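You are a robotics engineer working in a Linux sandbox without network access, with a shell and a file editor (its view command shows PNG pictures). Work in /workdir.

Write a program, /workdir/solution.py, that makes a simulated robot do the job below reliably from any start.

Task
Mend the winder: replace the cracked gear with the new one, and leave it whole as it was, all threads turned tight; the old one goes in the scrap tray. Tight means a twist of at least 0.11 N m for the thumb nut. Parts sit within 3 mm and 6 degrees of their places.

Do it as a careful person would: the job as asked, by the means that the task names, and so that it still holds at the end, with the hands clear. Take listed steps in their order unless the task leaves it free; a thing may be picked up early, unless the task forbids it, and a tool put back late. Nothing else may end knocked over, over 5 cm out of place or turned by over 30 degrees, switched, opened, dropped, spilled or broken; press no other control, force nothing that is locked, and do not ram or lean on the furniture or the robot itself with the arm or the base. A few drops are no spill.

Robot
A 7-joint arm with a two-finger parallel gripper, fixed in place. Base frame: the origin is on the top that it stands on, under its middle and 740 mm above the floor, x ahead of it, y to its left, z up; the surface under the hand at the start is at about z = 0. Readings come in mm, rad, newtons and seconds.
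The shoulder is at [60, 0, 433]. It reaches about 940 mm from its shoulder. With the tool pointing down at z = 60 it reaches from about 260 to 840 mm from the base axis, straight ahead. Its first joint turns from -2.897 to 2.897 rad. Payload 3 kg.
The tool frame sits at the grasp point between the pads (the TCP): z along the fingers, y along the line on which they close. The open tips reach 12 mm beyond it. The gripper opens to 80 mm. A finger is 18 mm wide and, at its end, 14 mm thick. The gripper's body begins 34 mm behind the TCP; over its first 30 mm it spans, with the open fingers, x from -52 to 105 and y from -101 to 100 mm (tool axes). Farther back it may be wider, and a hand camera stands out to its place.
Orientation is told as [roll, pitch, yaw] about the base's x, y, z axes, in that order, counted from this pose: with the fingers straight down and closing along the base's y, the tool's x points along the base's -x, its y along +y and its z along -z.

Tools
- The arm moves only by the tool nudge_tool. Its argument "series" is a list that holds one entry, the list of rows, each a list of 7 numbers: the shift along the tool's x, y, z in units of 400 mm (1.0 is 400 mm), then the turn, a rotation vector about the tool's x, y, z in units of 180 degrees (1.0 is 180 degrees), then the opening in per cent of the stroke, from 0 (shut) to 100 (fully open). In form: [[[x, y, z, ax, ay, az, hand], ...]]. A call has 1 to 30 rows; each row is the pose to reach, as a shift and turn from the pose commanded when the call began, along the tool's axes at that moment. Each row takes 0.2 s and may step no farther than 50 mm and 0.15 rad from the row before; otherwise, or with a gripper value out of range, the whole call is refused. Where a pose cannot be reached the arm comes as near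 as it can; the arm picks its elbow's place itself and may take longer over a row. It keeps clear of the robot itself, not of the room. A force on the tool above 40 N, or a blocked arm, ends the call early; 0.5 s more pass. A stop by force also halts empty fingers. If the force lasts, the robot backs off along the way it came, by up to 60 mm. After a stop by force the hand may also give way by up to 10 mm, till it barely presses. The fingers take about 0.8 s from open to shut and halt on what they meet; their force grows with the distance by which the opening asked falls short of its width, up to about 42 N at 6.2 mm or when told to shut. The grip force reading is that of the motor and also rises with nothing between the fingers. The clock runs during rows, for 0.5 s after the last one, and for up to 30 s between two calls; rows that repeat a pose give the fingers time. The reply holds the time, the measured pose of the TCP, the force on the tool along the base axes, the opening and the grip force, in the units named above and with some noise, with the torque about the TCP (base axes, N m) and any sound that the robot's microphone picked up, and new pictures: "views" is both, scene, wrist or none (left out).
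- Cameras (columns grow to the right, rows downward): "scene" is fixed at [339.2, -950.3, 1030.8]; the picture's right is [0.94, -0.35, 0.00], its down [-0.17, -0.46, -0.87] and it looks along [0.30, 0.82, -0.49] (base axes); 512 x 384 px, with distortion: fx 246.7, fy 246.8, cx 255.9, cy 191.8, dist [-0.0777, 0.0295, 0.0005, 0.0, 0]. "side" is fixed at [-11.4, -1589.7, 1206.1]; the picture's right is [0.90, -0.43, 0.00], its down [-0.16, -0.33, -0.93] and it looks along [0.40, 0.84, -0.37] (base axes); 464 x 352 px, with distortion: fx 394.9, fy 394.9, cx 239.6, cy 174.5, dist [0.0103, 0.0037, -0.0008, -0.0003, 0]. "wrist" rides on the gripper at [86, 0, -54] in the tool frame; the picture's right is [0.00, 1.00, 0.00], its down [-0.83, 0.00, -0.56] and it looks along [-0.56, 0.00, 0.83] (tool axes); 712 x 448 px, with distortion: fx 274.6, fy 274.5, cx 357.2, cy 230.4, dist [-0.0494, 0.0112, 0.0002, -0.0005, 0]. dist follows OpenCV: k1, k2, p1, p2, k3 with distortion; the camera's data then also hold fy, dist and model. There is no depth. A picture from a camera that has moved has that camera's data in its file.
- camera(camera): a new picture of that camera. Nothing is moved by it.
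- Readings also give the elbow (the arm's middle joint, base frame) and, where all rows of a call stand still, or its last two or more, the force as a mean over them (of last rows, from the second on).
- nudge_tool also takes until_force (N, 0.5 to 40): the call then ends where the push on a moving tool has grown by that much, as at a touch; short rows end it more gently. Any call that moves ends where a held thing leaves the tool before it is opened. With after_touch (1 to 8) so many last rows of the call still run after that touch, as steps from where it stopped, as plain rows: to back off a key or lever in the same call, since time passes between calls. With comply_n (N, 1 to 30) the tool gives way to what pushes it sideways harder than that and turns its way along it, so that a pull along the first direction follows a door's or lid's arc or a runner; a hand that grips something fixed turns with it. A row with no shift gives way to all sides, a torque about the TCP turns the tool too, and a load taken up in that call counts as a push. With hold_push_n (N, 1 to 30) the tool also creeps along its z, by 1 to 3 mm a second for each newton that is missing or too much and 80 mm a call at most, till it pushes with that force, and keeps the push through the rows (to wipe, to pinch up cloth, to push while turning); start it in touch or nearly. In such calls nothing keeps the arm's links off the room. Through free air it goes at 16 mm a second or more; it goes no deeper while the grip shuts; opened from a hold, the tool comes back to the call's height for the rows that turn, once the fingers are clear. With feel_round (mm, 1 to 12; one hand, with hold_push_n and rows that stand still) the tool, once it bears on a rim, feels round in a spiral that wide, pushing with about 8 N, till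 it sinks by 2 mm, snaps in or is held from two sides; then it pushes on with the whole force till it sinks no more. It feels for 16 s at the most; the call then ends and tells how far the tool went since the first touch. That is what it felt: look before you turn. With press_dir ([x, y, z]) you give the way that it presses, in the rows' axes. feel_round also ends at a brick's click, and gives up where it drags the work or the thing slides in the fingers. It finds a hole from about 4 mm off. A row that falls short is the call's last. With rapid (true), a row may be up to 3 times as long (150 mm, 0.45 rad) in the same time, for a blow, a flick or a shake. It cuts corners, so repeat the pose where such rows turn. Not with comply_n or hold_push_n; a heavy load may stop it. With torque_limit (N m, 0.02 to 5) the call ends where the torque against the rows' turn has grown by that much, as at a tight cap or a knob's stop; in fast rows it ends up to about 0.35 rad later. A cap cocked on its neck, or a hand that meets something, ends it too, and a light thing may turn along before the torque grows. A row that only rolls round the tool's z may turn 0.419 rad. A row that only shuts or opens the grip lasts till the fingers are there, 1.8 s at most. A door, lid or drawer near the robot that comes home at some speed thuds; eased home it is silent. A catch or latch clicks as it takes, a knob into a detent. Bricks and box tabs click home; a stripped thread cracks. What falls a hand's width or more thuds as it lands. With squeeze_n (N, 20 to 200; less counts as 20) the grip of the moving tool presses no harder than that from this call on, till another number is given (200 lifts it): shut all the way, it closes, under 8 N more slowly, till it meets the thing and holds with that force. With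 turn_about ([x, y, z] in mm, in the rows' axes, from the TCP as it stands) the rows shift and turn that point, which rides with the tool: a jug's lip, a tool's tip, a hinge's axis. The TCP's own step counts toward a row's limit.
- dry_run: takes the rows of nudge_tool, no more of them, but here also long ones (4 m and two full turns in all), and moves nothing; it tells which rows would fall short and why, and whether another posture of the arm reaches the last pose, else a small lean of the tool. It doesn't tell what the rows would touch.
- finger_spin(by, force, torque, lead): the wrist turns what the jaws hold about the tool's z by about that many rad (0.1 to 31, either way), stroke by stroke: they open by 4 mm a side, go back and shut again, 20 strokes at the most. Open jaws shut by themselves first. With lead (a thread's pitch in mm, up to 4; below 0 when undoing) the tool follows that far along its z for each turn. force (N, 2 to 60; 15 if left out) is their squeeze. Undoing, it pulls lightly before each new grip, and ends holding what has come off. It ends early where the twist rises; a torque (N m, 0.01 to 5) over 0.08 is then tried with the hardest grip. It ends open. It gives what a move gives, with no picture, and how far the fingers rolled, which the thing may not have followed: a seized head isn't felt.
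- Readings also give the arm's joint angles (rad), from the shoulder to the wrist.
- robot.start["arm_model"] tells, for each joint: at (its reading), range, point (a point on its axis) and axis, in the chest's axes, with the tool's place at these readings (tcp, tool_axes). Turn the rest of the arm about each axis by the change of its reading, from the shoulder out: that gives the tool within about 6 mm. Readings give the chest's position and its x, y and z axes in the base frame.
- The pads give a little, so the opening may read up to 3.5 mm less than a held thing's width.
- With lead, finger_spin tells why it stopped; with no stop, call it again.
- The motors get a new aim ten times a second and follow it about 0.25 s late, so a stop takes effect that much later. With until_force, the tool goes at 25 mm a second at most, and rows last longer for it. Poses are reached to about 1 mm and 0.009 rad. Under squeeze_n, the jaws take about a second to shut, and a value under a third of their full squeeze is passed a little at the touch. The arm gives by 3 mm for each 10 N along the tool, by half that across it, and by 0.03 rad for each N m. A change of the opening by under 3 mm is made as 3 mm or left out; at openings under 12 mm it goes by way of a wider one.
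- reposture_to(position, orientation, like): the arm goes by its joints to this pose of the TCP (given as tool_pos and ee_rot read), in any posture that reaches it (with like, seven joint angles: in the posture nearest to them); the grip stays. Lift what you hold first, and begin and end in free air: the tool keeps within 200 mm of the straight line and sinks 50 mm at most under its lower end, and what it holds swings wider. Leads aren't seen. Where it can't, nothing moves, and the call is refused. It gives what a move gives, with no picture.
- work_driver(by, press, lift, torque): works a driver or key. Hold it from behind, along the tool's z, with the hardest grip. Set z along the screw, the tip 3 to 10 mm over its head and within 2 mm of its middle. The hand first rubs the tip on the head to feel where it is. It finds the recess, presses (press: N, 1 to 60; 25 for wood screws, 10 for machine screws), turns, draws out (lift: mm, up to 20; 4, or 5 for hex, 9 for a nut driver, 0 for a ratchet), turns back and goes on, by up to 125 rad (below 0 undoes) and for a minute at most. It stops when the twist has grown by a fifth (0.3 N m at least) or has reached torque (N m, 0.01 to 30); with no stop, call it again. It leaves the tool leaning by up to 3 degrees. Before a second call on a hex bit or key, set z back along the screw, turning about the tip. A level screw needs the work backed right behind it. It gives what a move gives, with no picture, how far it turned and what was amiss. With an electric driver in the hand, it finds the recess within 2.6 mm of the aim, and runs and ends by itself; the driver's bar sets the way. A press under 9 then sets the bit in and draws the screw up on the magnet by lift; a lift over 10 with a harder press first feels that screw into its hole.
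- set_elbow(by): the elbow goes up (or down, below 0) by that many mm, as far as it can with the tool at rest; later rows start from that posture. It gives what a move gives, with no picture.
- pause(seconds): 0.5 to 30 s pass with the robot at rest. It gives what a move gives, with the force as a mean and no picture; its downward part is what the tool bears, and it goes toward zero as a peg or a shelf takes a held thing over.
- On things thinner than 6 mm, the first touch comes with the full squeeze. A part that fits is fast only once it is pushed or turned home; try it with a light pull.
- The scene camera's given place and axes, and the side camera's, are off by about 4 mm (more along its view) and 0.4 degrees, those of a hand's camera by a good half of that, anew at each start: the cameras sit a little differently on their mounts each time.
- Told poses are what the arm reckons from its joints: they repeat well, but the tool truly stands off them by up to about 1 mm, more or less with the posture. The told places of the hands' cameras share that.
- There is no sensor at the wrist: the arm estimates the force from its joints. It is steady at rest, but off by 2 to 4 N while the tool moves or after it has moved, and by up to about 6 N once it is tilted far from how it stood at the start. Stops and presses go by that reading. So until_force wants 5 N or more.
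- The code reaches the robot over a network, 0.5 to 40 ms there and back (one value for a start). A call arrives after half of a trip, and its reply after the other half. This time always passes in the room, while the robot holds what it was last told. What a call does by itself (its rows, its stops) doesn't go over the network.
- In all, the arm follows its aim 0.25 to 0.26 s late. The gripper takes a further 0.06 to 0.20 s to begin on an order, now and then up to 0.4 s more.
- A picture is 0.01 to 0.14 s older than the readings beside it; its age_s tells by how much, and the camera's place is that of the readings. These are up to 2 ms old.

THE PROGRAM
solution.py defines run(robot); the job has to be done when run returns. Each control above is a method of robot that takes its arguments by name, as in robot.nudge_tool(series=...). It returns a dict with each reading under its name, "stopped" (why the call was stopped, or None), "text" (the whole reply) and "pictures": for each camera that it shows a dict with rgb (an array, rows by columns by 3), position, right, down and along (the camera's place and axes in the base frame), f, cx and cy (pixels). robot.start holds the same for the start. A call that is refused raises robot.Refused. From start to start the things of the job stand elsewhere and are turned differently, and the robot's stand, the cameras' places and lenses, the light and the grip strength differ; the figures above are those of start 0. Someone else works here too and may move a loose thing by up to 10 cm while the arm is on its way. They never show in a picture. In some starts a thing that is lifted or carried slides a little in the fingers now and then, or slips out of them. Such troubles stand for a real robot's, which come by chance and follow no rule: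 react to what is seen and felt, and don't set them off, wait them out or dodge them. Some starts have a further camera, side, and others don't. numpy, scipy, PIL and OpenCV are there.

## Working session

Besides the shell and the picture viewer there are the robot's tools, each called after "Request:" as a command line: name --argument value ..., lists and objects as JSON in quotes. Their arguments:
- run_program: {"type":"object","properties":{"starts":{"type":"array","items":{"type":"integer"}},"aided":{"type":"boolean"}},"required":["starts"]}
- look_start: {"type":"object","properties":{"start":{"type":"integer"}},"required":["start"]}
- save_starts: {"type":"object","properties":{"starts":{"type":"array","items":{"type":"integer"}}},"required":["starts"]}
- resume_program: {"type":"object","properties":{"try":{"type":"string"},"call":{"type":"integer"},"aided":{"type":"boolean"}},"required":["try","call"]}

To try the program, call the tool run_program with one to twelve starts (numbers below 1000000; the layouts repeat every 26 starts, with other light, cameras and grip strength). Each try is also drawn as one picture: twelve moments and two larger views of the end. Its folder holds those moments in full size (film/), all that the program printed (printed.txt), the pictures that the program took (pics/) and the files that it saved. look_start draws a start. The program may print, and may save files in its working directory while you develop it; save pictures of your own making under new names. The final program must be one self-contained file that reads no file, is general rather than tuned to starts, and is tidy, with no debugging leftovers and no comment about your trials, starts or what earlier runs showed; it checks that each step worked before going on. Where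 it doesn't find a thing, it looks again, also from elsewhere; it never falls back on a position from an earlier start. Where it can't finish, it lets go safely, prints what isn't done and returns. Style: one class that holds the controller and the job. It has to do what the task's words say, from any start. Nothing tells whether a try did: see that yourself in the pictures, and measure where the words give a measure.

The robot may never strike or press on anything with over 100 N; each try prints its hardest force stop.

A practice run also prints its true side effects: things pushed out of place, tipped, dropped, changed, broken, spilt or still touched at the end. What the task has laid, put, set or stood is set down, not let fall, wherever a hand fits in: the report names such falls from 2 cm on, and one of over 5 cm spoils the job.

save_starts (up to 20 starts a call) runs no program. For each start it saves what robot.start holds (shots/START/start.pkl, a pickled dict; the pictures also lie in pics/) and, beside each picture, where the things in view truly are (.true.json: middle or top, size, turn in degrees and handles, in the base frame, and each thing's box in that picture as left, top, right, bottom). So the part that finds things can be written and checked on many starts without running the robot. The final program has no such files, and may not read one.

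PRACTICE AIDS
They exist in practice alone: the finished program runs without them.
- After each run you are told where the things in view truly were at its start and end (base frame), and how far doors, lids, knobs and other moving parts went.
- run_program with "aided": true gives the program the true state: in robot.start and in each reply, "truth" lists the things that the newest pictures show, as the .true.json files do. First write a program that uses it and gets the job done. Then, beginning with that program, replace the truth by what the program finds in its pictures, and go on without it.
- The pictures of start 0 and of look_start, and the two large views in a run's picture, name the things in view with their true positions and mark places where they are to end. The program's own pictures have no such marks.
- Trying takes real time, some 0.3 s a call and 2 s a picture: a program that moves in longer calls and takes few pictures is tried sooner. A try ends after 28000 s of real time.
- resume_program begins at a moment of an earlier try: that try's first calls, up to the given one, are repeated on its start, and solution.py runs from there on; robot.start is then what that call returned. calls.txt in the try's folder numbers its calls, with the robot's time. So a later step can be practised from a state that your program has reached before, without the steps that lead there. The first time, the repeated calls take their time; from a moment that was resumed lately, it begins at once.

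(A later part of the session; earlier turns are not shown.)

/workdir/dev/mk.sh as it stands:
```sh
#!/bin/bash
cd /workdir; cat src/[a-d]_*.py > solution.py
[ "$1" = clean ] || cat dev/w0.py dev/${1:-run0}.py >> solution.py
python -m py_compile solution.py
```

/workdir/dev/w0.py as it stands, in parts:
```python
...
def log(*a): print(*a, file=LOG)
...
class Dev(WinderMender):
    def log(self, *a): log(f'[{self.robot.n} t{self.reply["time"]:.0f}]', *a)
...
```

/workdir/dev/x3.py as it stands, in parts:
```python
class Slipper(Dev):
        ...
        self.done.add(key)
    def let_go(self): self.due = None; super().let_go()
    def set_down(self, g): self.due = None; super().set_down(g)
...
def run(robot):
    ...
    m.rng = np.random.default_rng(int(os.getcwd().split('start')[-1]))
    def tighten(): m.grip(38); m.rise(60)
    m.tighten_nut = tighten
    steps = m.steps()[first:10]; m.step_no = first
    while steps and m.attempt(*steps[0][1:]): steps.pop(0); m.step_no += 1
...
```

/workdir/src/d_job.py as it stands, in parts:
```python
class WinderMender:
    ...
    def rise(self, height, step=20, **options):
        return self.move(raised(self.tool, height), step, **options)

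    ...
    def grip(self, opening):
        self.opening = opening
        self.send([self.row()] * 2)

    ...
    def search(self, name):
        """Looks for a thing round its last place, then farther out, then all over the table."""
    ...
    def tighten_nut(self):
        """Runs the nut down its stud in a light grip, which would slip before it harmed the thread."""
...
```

Request:
run_program --starts '[449,465,442,444,450,453,455,457]'

```text
start 449: the program crashed; ended at 28 s after 19 calls; force stops 0; side effects: none; picture: runs/065_start449/film.png
truly, at the start (base frame, mm): new gear middle [828.0, -373.0, 22.0], turned 154.0 degrees; bobbin middle [534.0, -260.0, 77.0], turned 0.0 degrees; crank middle [637.0, -260.0, 78.0], turned 0.0 degrees; thumb nut middle [615.0, -260.0, 76.0], turned 0.0 degrees; cracked gear middle [615.0, -260.0, 43.0], turned 0.0 degrees; scrap tray top [140.0, -340.0, 4.0], turned 0.0 degrees; leaflet middle [424.0, -38.0, 133.0], turned -5.0 degrees; scrap tray middle [140.0, -340.0, 11.0], turned 0.0 degrees
truly, at the end (base frame, mm): new gear middle [828.0, -373.0, 22.0], turned 154.0 degrees; bobbin middle [534.0, -260.0, 77.0], turned 0.0 degrees; crank middle [637.0, -260.0, 78.0], turned 0.0 degrees; thumb nut middle [615.0, -260.0, 76.0], turned 0.0 degrees; cracked gear middle [615.0, -260.0, 43.0], turned 0.0 degrees; scrap tray top [140.0, -340.0, 4.0], turned 0.0 degrees; leaflet middle [424.0, -38.0, 133.0], turned -5.0 degrees
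Traceback (most recent call last):
  File "solution.py", line 1860, in run
    while steps and m.attempt(*steps[0][1:]): steps.pop(0); m.step_no += 1
                    ~~~~~~~~~^^^^^^^^^^^^^^^
  File "solution.py", line 1791, in attempt
    self.save(names.index((step, *a))); log('   cpu', round(time.process_time() - t, 1), 'mount', self.mount[:3, 3])
    ~~~~~~~~~^^^^^^^^^^^^^^^^^^^^^^^^^
  File "solution.py", line 1801, in save
    pickle.dump(dict(step=k, n=self.robot.n, time=self.reply['time'], state={a: v for a, v in self.__dict__.items() if a not in ('robot', 'reply', 'things')},
    ~~~~~~~~~~~^^^^^^^^^^^^^^^^^^^^^^^^^^^^^^^^^^^^^^^^^^^^^^^^^^^^^^^^^^^^^^^^^^^^^^^^^^^^^^^^^^^^^^^^^^^^^^^^^^^^^^^^^^^^^^^^^^^^^^^^^^^^^^^^^^^^^^^^^^^^^^^
AttributeError: Can't get local object 'run.<locals>.tighten'

start 465: the program crashed; ended at 47 s after 30 calls; force stops 0; side effects: none; picture: runs/065_start465/film.png
truly, at the start (base frame, mm): new gear middle [811.0, -380.0, 22.0], turned 64.0 degrees; bobbin middle [534.0, -260.0, 77.0], turned 0.0 degrees; crank middle [637.0, -260.0, 78.0], turned 0.0 degrees; thumb nut middle [615.0, -260.0, 76.0], turned 0.0 degrees; cracked gear middle [615.0, -260.0, 43.0], turned 0.0 degrees; scrap tray top [140.0, -340.0, 4.0], turned 0.0 degrees; leaflet middle [379.0, 72.0, 133.0], turned 0.0 degrees
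truly, at the end (base frame, mm): new gear middle [811.0, -380.0, 22.0], turned 64.0 degrees; bobbin middle [534.0, -260.0, 77.0], turned 0.0 degrees; crank middle [637.0, -260.0, 78.0], turned 0.0 degrees; thumb nut middle [615.0, -260.0, 76.0], turned 0.0 degrees; cracked gear middle [615.0, -260.0, 43.0], turned 0.0 degrees; scrap tray top [140.0, -340.0, 4.0], turned 0.0 degrees; leaflet middle [379.0, 72.0, 133.0], turned 0.0 degrees
Traceback (most recent call last):
  File "solution.py", line 1860, in run
    while steps and m.attempt(*steps[0][1:]): steps.pop(0); m.step_no += 1
                    ~~~~~~~~~^^^^^^^^^^^^^^^
  File "solution.py", line 1791, in attempt
    self.save(names.index((step, *a))); log('   cpu', round(time.process_time() - t, 1), 'mount', self.mount[:3, 3])
    ~~~~~~~~~^^^^^^^^^^^^^^^^^^^^^^^^^
  File "solution.py", line 1801, in save
    pickle.dump(dict(step=k, n=self.robot.n, time=self.reply['time'], state={a: v for a, v in self.__dict__.items() if a not in ('robot', 'reply', 'things')},
    ~~~~~~~~~~~^^^^^^^^^^^^^^^^^^^^^^^^^^^^^^^^^^^^^^^^^^^^^^^^^^^^^^^^^^^^^^^^^^^^^^^^^^^^^^^^^^^^^^^^^^^^^^^^^^^^^^^^^^^^^^^^^^^^^^^^^^^^^^^^^^^^^^^^^^^^^^^
AttributeError: Can't get local object 'run.<locals>.tighten'

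start 442: the program crashed; ended at 47 s after 30 calls; force stops 0; side effects: none; picture: runs/065_start442/film.png
truly, at the start (base frame, mm): new gear middle [681.0, 446.0, 22.0], turned -62.0 degrees; bobbin middle [491.0, 194.0, 77.0], turned 45.0 degrees; crank middle [563.0, 266.0, 78.0], turned 45.0 degrees; thumb nut middle [548.0, 251.0, 76.0], turned 45.0 degrees; cracked gear middle [548.0, 251.0, 43.0], turned 45.0 degrees; scrap tray top [269.0, -141.0, 4.0], turned 45.0 degrees; leaflet middle [312.0, 340.0, 133.0], turned 34.0 degrees
truly, at the end (base frame, mm): new gear middle [681.0, 446.0, 22.0], turned -62.0 degrees; bobbin middle [491.0, 194.0, 77.0], turned 45.0 degrees; crank middle [563.0, 266.0, 78.0], turned 45.0 degrees; thumb nut middle [548.0, 251.0, 76.0], turned 45.0 degrees; cracked gear middle [548.0, 251.0, 43.0], turned 45.0 degrees; scrap tray top [269.0, -141.0, 4.0], turned 45.0 degrees; leaflet middle [312.0, 340.0, 133.0], turned 34.0 degrees
Traceback (most recent call last):
  File "solution.py", line 1860, in run
    while steps and m.attempt(*steps[0][1:]): steps.pop(0); m.step_no += 1
                    ~~~~~~~~~^^^^^^^^^^^^^^^
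  File "solution.py", line 1791, in attempt
    self.save(names.index((step, *a))); log('   cpu', round(time.process_time() - t, 1), 'mount', self.mount[:3, 3])
    ~~~~~~~~~^^^^^^^^^^^^^^^^^^^^^^^^^
  File "solution.py", line 1801, in save
    pickle.dump(dict(step=k, n=self.robot.n, time=self.reply['time'], state={a: v for a, v in self.__dict__.items() if a not in ('robot', 'reply', 'things')},
    ~~~~~~~~~~~^^^^^^^^^^^^^^^^^^^^^^^^^^^^^^^^^^^^^^^^^^^^^^^^^^^^^^^^^^^^^^^^^^^^^^^^^^^^^^^^^^^^^^^^^^^^^^^^^^^^^^^^^^^^^^^^^^^^^^^^^^^^^^^^^^^^^^^^^^^^^^^
AttributeError: Can't get local object 'run.<locals>.tighten'

start 444: the program crashed; ended at 41 s after 26 calls; force stops 0; side effects: none; picture: runs/065_start444/film.png
truly, at the start (base frame, mm): new gear middle [865.0, -208.0, 22.0], turned -8.0 degrees; bobbin middle [534.0, -260.0, 77.0], turned 0.0 degrees; crank middle [637.0, -260.0, 78.0], turned 0.0 degrees; thumb nut middle [615.0, -260.0, 76.0], turned 0.0 degrees; cracked gear middle [615.0, -260.0, 43.0], turned 0.0 degrees; scrap tray top [140.0, -340.0, 4.0], turned 0.0 degrees; leaflet middle [396.0, 43.0, 133.0], turned -1.0 degrees
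truly, at the end (base frame, mm): new gear middle [865.0, -208.0, 22.0], turned -8.0 degrees; bobbin middle [534.0, -260.0, 77.0], turned 0.0 degrees; crank middle [637.0, -260.0, 78.0], turned 0.0 degrees; thumb nut middle [615.0, -260.0, 76.0], turned 0.0 degrees; cracked gear middle [615.0, -260.0, 43.0], turned 0.0 degrees; scrap tray top [140.0, -340.0, 4.0], turned 0.0 degrees; leaflet middle [396.0, 43.0, 133.0], turned -1.0 degrees
Traceback (most recent call last):
  File "solution.py", line 1860, in run
    while steps and m.attempt(*steps[0][1:]): steps.pop(0); m.step_no += 1
                    ~~~~~~~~~^^^^^^^^^^^^^^^
  File "solution.py", line 1791, in attempt
    self.save(names.index((step, *a))); log('   cpu', round(time.process_time() - t, 1), 'mount', self.mount[:3, 3])
    ~~~~~~~~~^^^^^^^^^^^^^^^^^^^^^^^^^
  File "solution.py", line 1801, in save
    pickle.dump(dict(step=k, n=self.robot.n, time=self.reply['time'], state={a: v for a, v in self.__dict__.items() if a not in ('robot', 'reply', 'things')},
    ~~~~~~~~~~~^^^^^^^^^^^^^^^^^^^^^^^^^^^^^^^^^^^^^^^^^^^^^^^^^^^^^^^^^^^^^^^^^^^^^^^^^^^^^^^^^^^^^^^^^^^^^^^^^^^^^^^^^^^^^^^^^^^^^^^^^^^^^^^^^^^^^^^^^^^^^^^
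AttributeError: Can't get local object 'run.<locals>.tighten'

start 450: the program crashed; ended at 59 s after 38 calls; force stops 0; side effects: none; picture: runs/065_start450/film.png
truly, at the start (base frame, mm): new gear middle [170.0, -174.0, 22.0], turned 160.0 degrees; bobbin middle [358.0, 160.0, 77.0], turned -135.0 degrees; crank middle [285.0, 87.0, 78.0], turned -135.0 degrees; cracked gear middle [300.0, 103.0, 43.0], turned -135.0 degrees; scrap tray top [580.0, 495.0, 4.0], turned -135.0 degrees; weaving cone middle [340.0, -353.0, 75.0], turned -135.0 degrees; weaving cone middle [241.0, -396.0, 75.0], turned -135.0 degrees
truly, at the end (base frame, mm): new gear middle [170.0, -174.0, 22.0], turned 160.0 degrees; bobbin middle [358.0, 160.0, 77.0], turned -135.0 degrees; crank middle [285.0, 87.0, 78.0], turned -135.0 degrees; cracked gear middle [300.0, 103.0, 43.0], turned -135.0 degrees; scrap tray top [580.0, 495.0, 4.0], turned -135.0 degrees; leaflet middle [651.0, 109.0, 133.0], turned -135.0 degrees
Traceback (most recent call last):
  File "solution.py", line 1860, in run
    while steps and m.attempt(*steps[0][1:]): steps.pop(0); m.step_no += 1
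                    ~~~~~~~~~^^^^^^^^^^^^^^^
  File "solution.py", line 1791, in attempt
    self.save(names.index((step, *a))); log('   cpu', round(time.process_time() - t, 1), 'mount', self.mount[:3, 3])
    ~~~~~~~~~^^^^^^^^^^^^^^^^^^^^^^^^^
  File "solution.py", line 1801, in save
    pickle.dump(dict(step=k, n=self.robot.n, time=self.reply['time'], state={a: v for a, v in self.__dict__.items() if a not in ('robot', 'reply', 'things')},
    ~~~~~~~~~~~^^^^^^^^^^^^^^^^^^^^^^^^^^^^^^^^^^^^^^^^^^^^^^^^^^^^^^^^^^^^^^^^^^^^^^^^^^^^^^^^^^^^^^^^^^^^^^^^^^^^^^^^^^^^^^^^^^^^^^^^^^^^^^^^^^^^^^^^^^^^^^^
AttributeError: Can't get local object 'run.<locals>.tighten'

start 453: the program crashed; ended at 51 s after 35 calls; force stops 0; side effects: none; picture: runs/065_start453/film.png
truly, at the start (base frame, mm): new gear middle [236.0, -133.0, 22.0], turned -56.0 degrees; bobbin middle [358.0, 160.0, 77.0], turned -135.0 degrees; crank middle [285.0, 87.0, 78.0], turned -135.0 degrees; cracked gear middle [300.0, 103.0, 43.0], turned -135.0 degrees; scrap tray top [580.0, 495.0, 4.0], turned -135.0 degrees; leaflet middle [659.0, 73.0, 133.0], turned -123.0 degrees
truly, at the end (base frame, mm): new gear middle [236.0, -133.0, 22.0], turned -56.0 degrees; bobbin middle [358.0, 160.0, 77.0], turned -135.0 degrees; crank middle [285.0, 87.0, 78.0], turned -135.0 degrees; thumb nut middle [300.0, 103.0, 76.0], turned -135.0 degrees; cracked gear middle [300.0, 103.0, 43.0], turned -135.0 degrees; scrap tray top [580.0, 495.0, 4.0], turned -135.0 degrees
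Traceback (most recent call last):
  File "solution.py", line 1860, in run
    while steps and m.attempt(*steps[0][1:]): steps.pop(0); m.step_no += 1
                    ~~~~~~~~~^^^^^^^^^^^^^^^
  File "solution.py", line 1791, in attempt
    self.save(names.index((step, *a))); log('   cpu', round(time.process_time() - t, 1), 'mount', self.mount[:3, 3])
    ~~~~~~~~~^^^^^^^^^^^^^^^^^^^^^^^^^
  File "solution.py", line 1801, in save
    pickle.dump(dict(step=k, n=self.robot.n, time=self.reply['time'], state={a: v for a, v in self.__dict__.items() if a not in ('robot', 'reply', 'things')},
    ~~~~~~~~~~~^^^^^^^^^^^^^^^^^^^^^^^^^^^^^^^^^^^^^^^^^^^^^^^^^^^^^^^^^^^^^^^^^^^^^^^^^^^^^^^^^^^^^^^^^^^^^^^^^^^^^^^^^^^^^^^^^^^^^^^^^^^^^^^^^^^^^^^^^^^^^^^
AttributeError: Can't get local object 'run.<locals>.tighten'

start 455: the program crashed; ended at 38 s after 22 calls; force stops 0; side effects: none; picture: runs/065_start455/film.png
truly, at the start (base frame, mm): new gear middle [773.0, 285.0, 22.0], turned -46.0 degrees; bobbin middle [455.0, 158.0, 77.0], turned 45.0 degrees; crank middle [528.0, 231.0, 78.0], turned 45.0 degrees; thumb nut middle [513.0, 216.0, 76.0], turned 45.0 degrees; cracked gear middle [513.0, 216.0, 43.0], turned 45.0 degrees; scrap tray top [233.0, -177.0, 4.0], turned 45.0 degrees; scrap tray middle [233.0, -177.0, 11.0], turned 45.0 degrees
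truly, at the end (base frame, mm): new gear middle [773.0, 285.0, 22.0], turned -46.0 degrees; bobbin middle [455.0, 158.0, 77.0], turned 45.0 degrees; crank middle [528.0, 231.0, 78.0], turned 45.0 degrees; thumb nut middle [513.0, 216.0, 76.0], turned 45.0 degrees; cracked gear middle [513.0, 216.0, 43.0], turned 45.0 degrees; scrap tray top [233.0, -177.0, 4.0], turned 45.0 degrees; leaflet middle [332.0, 364.0, 133.0], turned 36.0 degrees; weaving cone middle [474.0, 672.0, 75.0], turned 45.0 degrees
Traceback (most recent call last):
  File "solution.py", line 1860, in run
    while steps and m.attempt(*steps[0][1:]): steps.pop(0); m.step_no += 1
                    ~~~~~~~~~^^^^^^^^^^^^^^^
  File "solution.py", line 1791, in attempt
    self.save(names.index((step, *a))); log('   cpu', round(time.process_time() - t, 1), 'mount', self.mount[:3, 3])
    ~~~~~~~~~^^^^^^^^^^^^^^^^^^^^^^^^^
  File "solution.py", line 1801, in save
    pickle.dump(dict(step=k, n=self.robot.n, time=self.reply['time'], state={a: v for a, v in self.__dict__.items() if a not in ('robot', 'reply', 'things')},
    ~~~~~~~~~~~^^^^^^^^^^^^^^^^^^^^^^^^^^^^^^^^^^^^^^^^^^^^^^^^^^^^^^^^^^^^^^^^^^^^^^^^^^^^^^^^^^^^^^^^^^^^^^^^^^^^^^^^^^^^^^^^^^^^^^^^^^^^^^^^^^^^^^^^^^^^^^^
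AttributeError: Can't get local object 'run.<locals>.tighten'

start 457: the program crashed; ended at 36 s after 25 calls; force stops 0; side effects: none; picture: runs/065_start457/film.png
truly, at the start (base frame, mm): new gear middle [831.0, -240.0, 22.0], turned -81.0 degrees; bobbin middle [534.0, -160.0, 77.0], turned 0.0 degrees; crank middle [637.0, -160.0, 78.0], turned 0.0 degrees; thumb nut middle [615.0, -160.0, 76.0], turned 0.0 degrees; cracked gear middle [615.0, -160.0, 43.0], turned 0.0 degrees; scrap tray top [140.0, -240.0, 4.0], turned 0.0 degrees; leaflet middle [409.0, 84.0, 133.0], turned 7.0 degrees
truly, at the end (base frame, mm): new gear middle [831.0, -240.0, 22.0], turned -81.0 degrees; bobbin middle [534.0, -160.0, 77.0], turned 0.0 degrees; crank middle [637.0, -160.0, 78.0], turned 0.0 degrees; thumb nut middle [615.0, -160.0, 76.0], turned 0.0 degrees; cracked gear middle [615.0, -160.0, 43.0], turned 0.0 degrees; scrap tray top [140.0, -240.0, 4.0], turned 0.0 degrees; leaflet middle [409.0, 84.0, 133.0], turned 7.0 degrees
Traceback (most recent call last):
  File "solution.py", line 1860, in run
    while steps and m.attempt(*steps[0][1:]): steps.pop(0); m.step_no += 1
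                    ~~~~~~~~~^^^^^^^^^^^^^^^
  File "solution.py", line 1791, in attempt
    self.save(names.index((step, *a))); log('   cpu', round(time.process_time() - t, 1), 'mount', self.mount[:3, 3])
    ~~~~~~~~~^^^^^^^^^^^^^^^^^^^^^^^^^
  File "solution.py", line 1801, in save
    pickle.dump(dict(step=k, n=self.robot.n, time=self.reply['time'], state={a: v for a, v in self.__dict__.items() if a not in ('robot', 'reply', 'things')},
    ~~~~~~~~~~~^^^^^^^^^^^^^^^^^^^^^^^^^^^^^^^^^^^^^^^^^^^^^^^^^^^^^^^^^^^^^^^^^^^^^^^^^^^^^^^^^^^^^^^^^^^^^^^^^^^^^^^^^^^^^^^^^^^^^^^^^^^^^^^^^^^^^^^^^^^^^^^
AttributeError: Can't get local object 'run.<locals>.tighten'
```

```bash
cd /workdir && cat > dev/dr.py <<'E'
import sys,glob,re,os
for d in sorted(glob.glob('/workdir/runs/[0-9]*'))[-int(sys.argv[1]):]:
    L=open(d+'/log.txt').read().split('\n'); out=[]
    for l in L:
        n=re.match(r'\s*\[(\d+)',l); n=n.group(1) if n else ''
        if 'DROP' in l: out.append('\n   '+n+' DROP '+re.search(r'DROP (.*?) \(',l).group(1)+' d'+l.split()[-1])
        elif 'examine' in l:
            m=re.search(r'(True|False).*\((\S+) y\S+ t(\S+)\)',l); out.append(f'[{m.group(2)} t{m.group(3)}]' if m.group(1)=='True' else '[miss]')
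        elif 'TROUBLE' in l and 'slipped' not in l: out.append(f'<{n} '+l.split('TROUBLE the')[-1].strip()[:38]+'>')
        elif 'passed its limit' in l: out.append(f'!{n} 40N')
        elif 'LEFT' in l: out.append('\n   '+l[:70])
    print('##',os.path.basename(d),' '.join(out))
E
python dev/dr.py 8
```

```text
## 065_start442 
## 065_start444 
## 065_start449 
## 065_start450 
## 065_start453 
## 065_start455 
## 065_start457 
## 065_start465 
```

```bash
cd /workdir && python - <<'E'
s=open('dev/x3.py').read()
s=s.replace("    def tighten(): m.grip(38); m.rise(60)\n    m.tighten_nut = tighten\n","")
s=s.replace("    def let_go(self):","    def tighten_nut(self): self.grip(38); self.rise(60)\n    def let_go(self):")
open('dev/x3.py','w').write(s)
E
bash dev/mk.sh x3; rm -rf runs/065_*
```

```text
(no output)
```

Request:
run_program --starts '[449,465,442,444,450,453,455,457]'

```text
start 449: the program ran to its end; ended at 557 s after 353 calls; force stops 0; side effects: none; picture: runs/066_start449/film.png
truly, at the start (base frame, mm): new gear middle [828.0, -373.0, 22.0], turned 154.0 degrees; bobbin middle [534.0, -260.0, 77.0], turned 0.0 degrees; crank middle [637.0, -260.0, 78.0], turned 0.0 degrees; thumb nut middle [615.0, -260.0, 76.0], turned 0.0 degrees; cracked gear middle [615.0, -260.0, 43.0], turned 0.0 degrees; scrap tray top [140.0, -340.0, 4.0], turned 0.0 degrees; leaflet middle [424.0, -38.0, 133.0], turned -5.0 degrees; scrap tray middle [140.0, -340.0, 11.0], turned 0.0 degrees
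truly, at the end (base frame, mm): new gear middle [615.0, -260.0, 43.0], turned -179.0 degrees; bobbin middle [534.0, -259.0, 77.0], turned -6.0 degrees; crank middle [639.0, -260.0, 77.0], turned 1.0 degrees; thumb nut middle [615.0, -260.0, 81.0], turned -23.0 degrees; cracked gear middle [139.0, -339.0, 26.0], turned -59.0 degrees; scrap tray top [140.0, -340.0, 4.0], turned 0.0 degrees; leaflet middle [424.0, -38.0, 133.0], turned -5.0 degrees
Trouble: the crank slipped out of the fingers.
Trouble: the cracked gear slipped out of the fingers.
LEFT []

start 465: the program ran to its end; ended at 865 s after 537 calls; force stops 0; side effects: none; picture: runs/066_start465/film.png
truly, at the start (base frame, mm): new gear middle [811.0, -380.0, 22.0], turned 64.0 degrees; bobbin middle [534.0, -260.0, 77.0], turned 0.0 degrees; crank middle [637.0, -260.0, 78.0], turned 0.0 degrees; thumb nut middle [615.0, -260.0, 76.0], turned 0.0 degrees; cracked gear middle [615.0, -260.0, 43.0], turned 0.0 degrees; scrap tray top [140.0, -340.0, 4.0], turned 0.0 degrees; leaflet middle [379.0, 72.0, 133.0], turned 0.0 degrees
truly, at the end (base frame, mm): new gear middle [615.0, -259.0, 43.0], turned 90.0 degrees; bobbin middle [534.0, -260.0, 77.0], turned -103.0 degrees; crank middle [639.0, -259.0, 77.0], turned 0.0 degrees; thumb nut middle [615.0, -260.0, 81.0], turned -113.0 degrees; cracked gear middle [140.0, -338.0, 26.0], turned -68.0 degrees; scrap tray top [140.0, -340.0, 4.0], turned 0.0 degrees; leaflet middle [379.0, 72.0, 133.0], turned 1.0 degrees
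Trouble: the bobbin slipped out of the fingers.
Trouble: the bobbin slipped out of the fingers.
Trouble: the cracked gear slipped out of the fingers.
Trouble: the nut slipped out of the fingers.
Trouble: the place for the nut is out of reach.
LEFT []

start 442: the program ran to its end; ended at 773 s after 494 calls; force stops 0; side effects: none; picture: runs/066_start442/film.png
truly, at the start (base frame, mm): new gear middle [681.0, 446.0, 22.0], turned -62.0 degrees; bobbin middle [491.0, 194.0, 77.0], turned 45.0 degrees; crank middle [563.0, 266.0, 78.0], turned 45.0 degrees; thumb nut middle [548.0, 251.0, 76.0], turned 45.0 degrees; cracked gear middle [548.0, 251.0, 43.0], turned 45.0 degrees; scrap tray top [269.0, -141.0, 4.0], turned 45.0 degrees; leaflet middle [312.0, 340.0, 133.0], turned 34.0 degrees
truly, at the end (base frame, mm): new gear middle [548.0, 251.0, 43.0], turned -45.0 degrees; bobbin middle [491.0, 193.0, 77.0], turned -111.0 degrees; crank middle [565.0, 268.0, 77.0], turned 45.0 degrees; thumb nut middle [548.0, 251.0, 81.0], turned -23.0 degrees; cracked gear middle [267.0, -141.0, 26.0], turned 9.0 degrees; scrap tray top [269.0, -141.0, 4.0], turned 45.0 degrees; leaflet middle [312.0, 340.0, 133.0], turned 34.0 degrees
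Trouble: the bobbin slipped out of the fingers.
Trouble: the cracked gear slipped out of the fingers.
Trouble: the cracked gear slipped out of the fingers.
Trouble: the nut slipped out of the fingers.
LEFT []

start 444: the program ran to its end; ended at 801 s after 509 calls; force stops 0; side effects: none; picture: runs/066_start444/film.png
truly, at the start (base frame, mm): new gear middle [865.0, -208.0, 22.0], turned -8.0 degrees; bobbin middle [534.0, -260.0, 77.0], turned 0.0 degrees; crank middle [637.0, -260.0, 78.0], turned 0.0 degrees; thumb nut middle [615.0, -260.0, 76.0], turned 0.0 degrees; cracked gear middle [615.0, -260.0, 43.0], turned 0.0 degrees; scrap tray top [140.0, -340.0, 4.0], turned 0.0 degrees; leaflet middle [396.0, 43.0, 133.0], turned -1.0 degrees
truly, at the end (base frame, mm): new gear middle [615.0, -260.0, 43.0], turned 1.0 degrees; bobbin middle [534.0, -260.0, 77.0], turned 99.0 degrees; crank middle [640.0, -259.0, 76.0], turned 1.0 degrees; thumb nut middle [615.0, -260.0, 81.0], turned -24.0 degrees; cracked gear middle [140.0, -340.0, 26.0], turned -63.0 degrees; scrap tray top [140.0, -340.0, 4.0], turned 0.0 degrees; leaflet middle [396.0, 43.0, 133.0], turned -1.0 degrees
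Trouble: the crank slipped out of the fingers.
Trouble: the cracked gear slipped out of the fingers.
Trouble: the new gear slipped out of the fingers.
Trouble: the bobbin slipped out of the fingers.
Trouble: the crank slipped out of the fingers.
LEFT []

start 450: the program ran to its end; ended at 721 s after 456 calls; force stops 0; side effects: none; picture: runs/066_start450/film.png
truly, at the start (base frame, mm): new gear middle [170.0, -174.0, 22.0], turned 160.0 degrees; bobbin middle [358.0, 160.0, 77.0], turned -135.0 degrees; crank middle [285.0, 87.0, 78.0], turned -135.0 degrees; cracked gear middle [300.0, 103.0, 43.0], turned -135.0 degrees; scrap tray top [580.0, 495.0, 4.0], turned -135.0 degrees; weaving cone middle [340.0, -353.0, 75.0], turned -135.0 degrees; weaving cone middle [241.0, -396.0, 75.0], turned -135.0 degrees
truly, at the end (base frame, mm): new gear middle [300.0, 102.0, 43.0], turned -135.0 degrees; bobbin middle [358.0, 160.0, 77.0], turned 94.0 degrees; crank middle [283.0, 86.0, 77.0], turned -135.0 degrees; thumb nut middle [300.0, 103.0, 81.0], turned -157.0 degrees; cracked gear middle [580.0, 497.0, 26.0], turned -122.0 degrees; scrap tray top [580.0, 495.0, 4.0], turned -135.0 degrees; leaflet middle [659.0, 109.0, 133.0], turned -133.0 degrees
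Trouble: the cracked gear slipped out of the fingers.
Trouble: the arm did not get through.
Trouble: the bobbin slipped out of the fingers.
Trouble: the crank slipped out of the fingers.
LEFT []

start 453: the program ran to its end; ended at 1138 s after 694 calls; force stops 0; side effects: yw bobbin on the floor; picture: runs/066_start453/film.png
truly, at the start (base frame, mm): new gear middle [236.0, -133.0, 22.0], turned -56.0 degrees; bobbin middle [358.0, 160.0, 77.0], turned -135.0 degrees; crank middle [285.0, 87.0, 78.0], turned -135.0 degrees; cracked gear middle [300.0, 103.0, 43.0], turned -135.0 degrees; scrap tray top [580.0, 495.0, 4.0], turned -135.0 degrees; leaflet middle [659.0, 73.0, 133.0], turned -123.0 degrees
truly, at the end (base frame, mm): new gear middle [300.0, 103.0, 43.0], turned -45.0 degrees; bobbin middle [299.0, 39.0, -681.0], turned 87.0 degrees; crank middle [498.0, 308.0, 23.0], turned -180.0 degrees; thumb nut middle [395.0, 339.0, 9.0], turned -104.0 degrees; cracked gear middle [580.0, 496.0, 26.0], turned -121.0 degrees; scrap tray top [580.0, 495.0, 4.0], turned -135.0 degrees
Trouble: the nut slipped out of the fingers.
Trouble: the crank slipped out of the fingers.
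Trouble: the cracked gear slipped out of the fingers.
Trouble: the new gear slipped out of the fingers.
Trouble: the bobbin slipped out of the fingers.
Trouble: the bobbin was not found.
Trouble: the bobbin was not found.
Trouble: the bobbin was not found.
Trouble: the bobbin was not found.
Trouble: the bobbin was not found.
Trouble: the bobbin was not found.
Trouble: the bobbin was not found.
LEFT ['fit the bobbin', 'fit the crank', 'screw the nut on']

start 455: the program ran to its end; ended at 975 s after 592 calls; force stops 1, the hardest at 40 N; side effects: none; picture: runs/066_start455/film.png
truly, at the start (base frame, mm): new gear middle [773.0, 285.0, 22.0], turned -46.0 degrees; bobbin middle [455.0, 158.0, 77.0], turned 45.0 degrees; crank middle [528.0, 231.0, 78.0], turned 45.0 degrees; thumb nut middle [513.0, 216.0, 76.0], turned 45.0 degrees; cracked gear middle [513.0, 216.0, 43.0], turned 45.0 degrees; scrap tray top [233.0, -177.0, 4.0], turned 45.0 degrees; scrap tray middle [233.0, -177.0, 11.0], turned 45.0 degrees
truly, at the end (base frame, mm): new gear middle [513.0, 216.0, 43.0], turned 136.0 degrees; bobbin middle [455.0, 158.0, 77.0], turned 114.0 degrees; crank middle [444.0, -24.0, 14.0], turned 36.0 degrees; thumb nut middle [550.0, 68.0, 9.0], turned 45.0 degrees; cracked gear middle [232.0, -176.0, 26.0], turned -22.0 degrees; scrap tray top [233.0, -177.0, 4.0], turned 45.0 degrees; leaflet middle [332.0, 364.0, 133.0], turned 36.0 degrees; scrap tray middle [233.0, -177.0, 11.0], turned 45.0 degrees
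Trouble: the new gear slipped out of the fingers.
Trouble: the arm did not get through.
Trouble: the bobbin slipped out of the fingers.
Trouble: the crank lies differently.
Trouble: the crank slipped out of the fingers.
Trouble: the fingers did not get round the crank.
Trouble: the fingers did not get round the crank.
Trouble: the fingers did not get round the crank.
Trouble: the crank is out of reach.
Trouble: the crank is out of reach.
Trouble: the arm did not get there.
LEFT ['fit the crank', 'screw the nut on']

start 457: the program ran to its end; ended at 694 s after 444 calls; force stops 0; side effects: none; picture: runs/066_start457/film.png
truly, at the start (base frame, mm): new gear middle [831.0, -240.0, 22.0], turned -81.0 degrees; bobbin middle [534.0, -160.0, 77.0], turned 0.0 degrees; crank middle [637.0, -160.0, 78.0], turned 0.0 degrees; thumb nut middle [615.0, -160.0, 76.0], turned 0.0 degrees; cracked gear middle [615.0, -160.0, 43.0], turned 0.0 degrees; scrap tray top [140.0, -240.0, 4.0], turned 0.0 degrees; leaflet middle [409.0, 84.0, 133.0], turned 7.0 degrees
truly, at the end (base frame, mm): new gear middle [615.0, -160.0, 43.0], turned -92.0 degrees; bobbin middle [534.0, -160.0, 77.0], turned -23.0 degrees; crank middle [639.0, -160.0, 77.0], turned -2.0 degrees; thumb nut middle [615.0, -160.0, 81.0], turned -113.0 degrees; cracked gear middle [139.0, -240.0, 26.0], turned -44.0 degrees; scrap tray top [140.0, -240.0, 4.0], turned 0.0 degrees; leaflet middle [409.0, 84.0, 133.0], turned 7.0 degrees
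Trouble: the nut slipped out of the fingers.
Trouble: the crank slipped out of the fingers.
Trouble: the bobbin slipped out of the fingers.
Trouble: the new gear slipped out of the fingers.
Trouble: the bobbin slipped out of the fingers.
Trouble: the crank slipped out of the fingers.
Trouble: the crank does not sit right.
LEFT []
```

```bash
cd /workdir && python dev/dr.py 8
```

```text
## 066_start442 
   159 DROP bobbin d20 [567.0,70.6,49.3 t108.7] [523.9,30.9,13.2 t35.0] 
   239 DROP cracked gear d86 [546.1,139.6,13.3 t11.7] [364.5,18.3,0.0 t0.0] [596.4,66.7,0.0 t0.0] 
   445 DROP nut d153 [602.9,109.4,0.0 t0.0] 
   [494 t773] LEFT []
## 066_start444 
   140 DROP crank d0 [613.8,-260.4,59.6 t12.0] 
   207 DROP cracked gear d93 [544.7,-335.0,18.9 t0.4] 
   295 DROP new gear d125 [682.5,-157.6,10.5 t9.1] 
   363 DROP bobbin d202 [332.7,-255.7,0.0 t0.0] 
   414 DROP crank d86 [599.1,-365.8,17.8 t90.9] [410.9,-377.0,0.0 t0.0] 
   [509 t801] LEFT []
## 066_start449 
   134 DROP crank d1 [620.3,-377.2,17.4 t91.6] [427.6,-396.7,0.0 t0.0] 
   208 DROP cracked gear d1 [615.1,-259.4,21.6 t0.1] 
   [353 t557] LEFT []
## 066_start450 
   180 DROP bobbin d1 
   209 DROP cracked gear d1 [300.1,102.8,23.0 t0.4] 
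   304 DROP bobbin d150 [390.6,42.9,0.0 t0.0] 
   360 DROP crank d269 [498.8,343.5,20.0 t91.7] [323.6,-165.0,0.0 t0.0] 
   [456 t721] LEFT []
## 066_start453 
   123 DROP nut d252 [395.6,341.2,0.0 t0.0] 
   161 DROP crank d54 [358.4,103.6,38.9 t8.8] 
   231 DROP cracked gear d1 [301.6,103.1,21.7 t0.7] 
   286 DROP new gear d136 [345.1,-18.9,0.0 t0.0] 
   337 DROP bobbin d45 [miss] [miss] [miss] [miss] [miss] [miss] [miss] [miss] [miss] [miss] [miss] [miss] [miss] [miss] 
   [694 t1138] LEFT ['fit the bobbin', 'fit the crank', 'screw the nut on
## 066_start455 
   221 DROP new gear d47 [562.4,168.7,14.9 t13.5] 
   289 DROP bobbin d211 <290 arm did not get through> [436.9,148.4,34.5 t38.6] [452.7,35.2,19.4 t92.4] <365 crank lies differently> 
   377 DROP crank d189 [468.5,22.9,19.1 t91.9] !480 40N [446.3,-57.1,20.2 t91.3] [441.2,-54.3,20.2 t91.3] [441.2,-53.6,20.4 t91.5] 
   [592 t975] LEFT ['fit the crank', 'screw the nut on']
## 066_start457 
   113 DROP nut d121 [553.5,-269.4,0.0 t0.0] 
   152 DROP crank d182 [489.3,-299.5,0.0 t0.0] 
   181 DROP bobbin d144 [430.8,-261.0,0.0 t0.0] [698.6,-284.8,0.0 t0.0] 
   298 DROP bobbin d93 [488.4,-297.4,0.0 t0.0] [491.8,-343.9,0.0 t0.0] [597.5,-328.7,0.0 t0.0] <399 crank does not sit right> 
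   [444 t694] LEFT []
## 066_start465 
   140 DROP crank d0 
   169 DROP bobbin d78 [562.1,-142.9,50.3 t108.7] [537.7,-180.1,50.5 t108.7] [541.1,-103.8,0.0 t0.0] 
   252 DROP cracked gear d1 [615.0,-258.7,22.1 t0.8] 
   391 DROP nut d152 [680.2,-111.3,13.0 t88.0] [392.0,-395.7,13.0 t89.3] [387.3,-380.2,0.0 t0.0] 
   [537 t864] LEFT []
```

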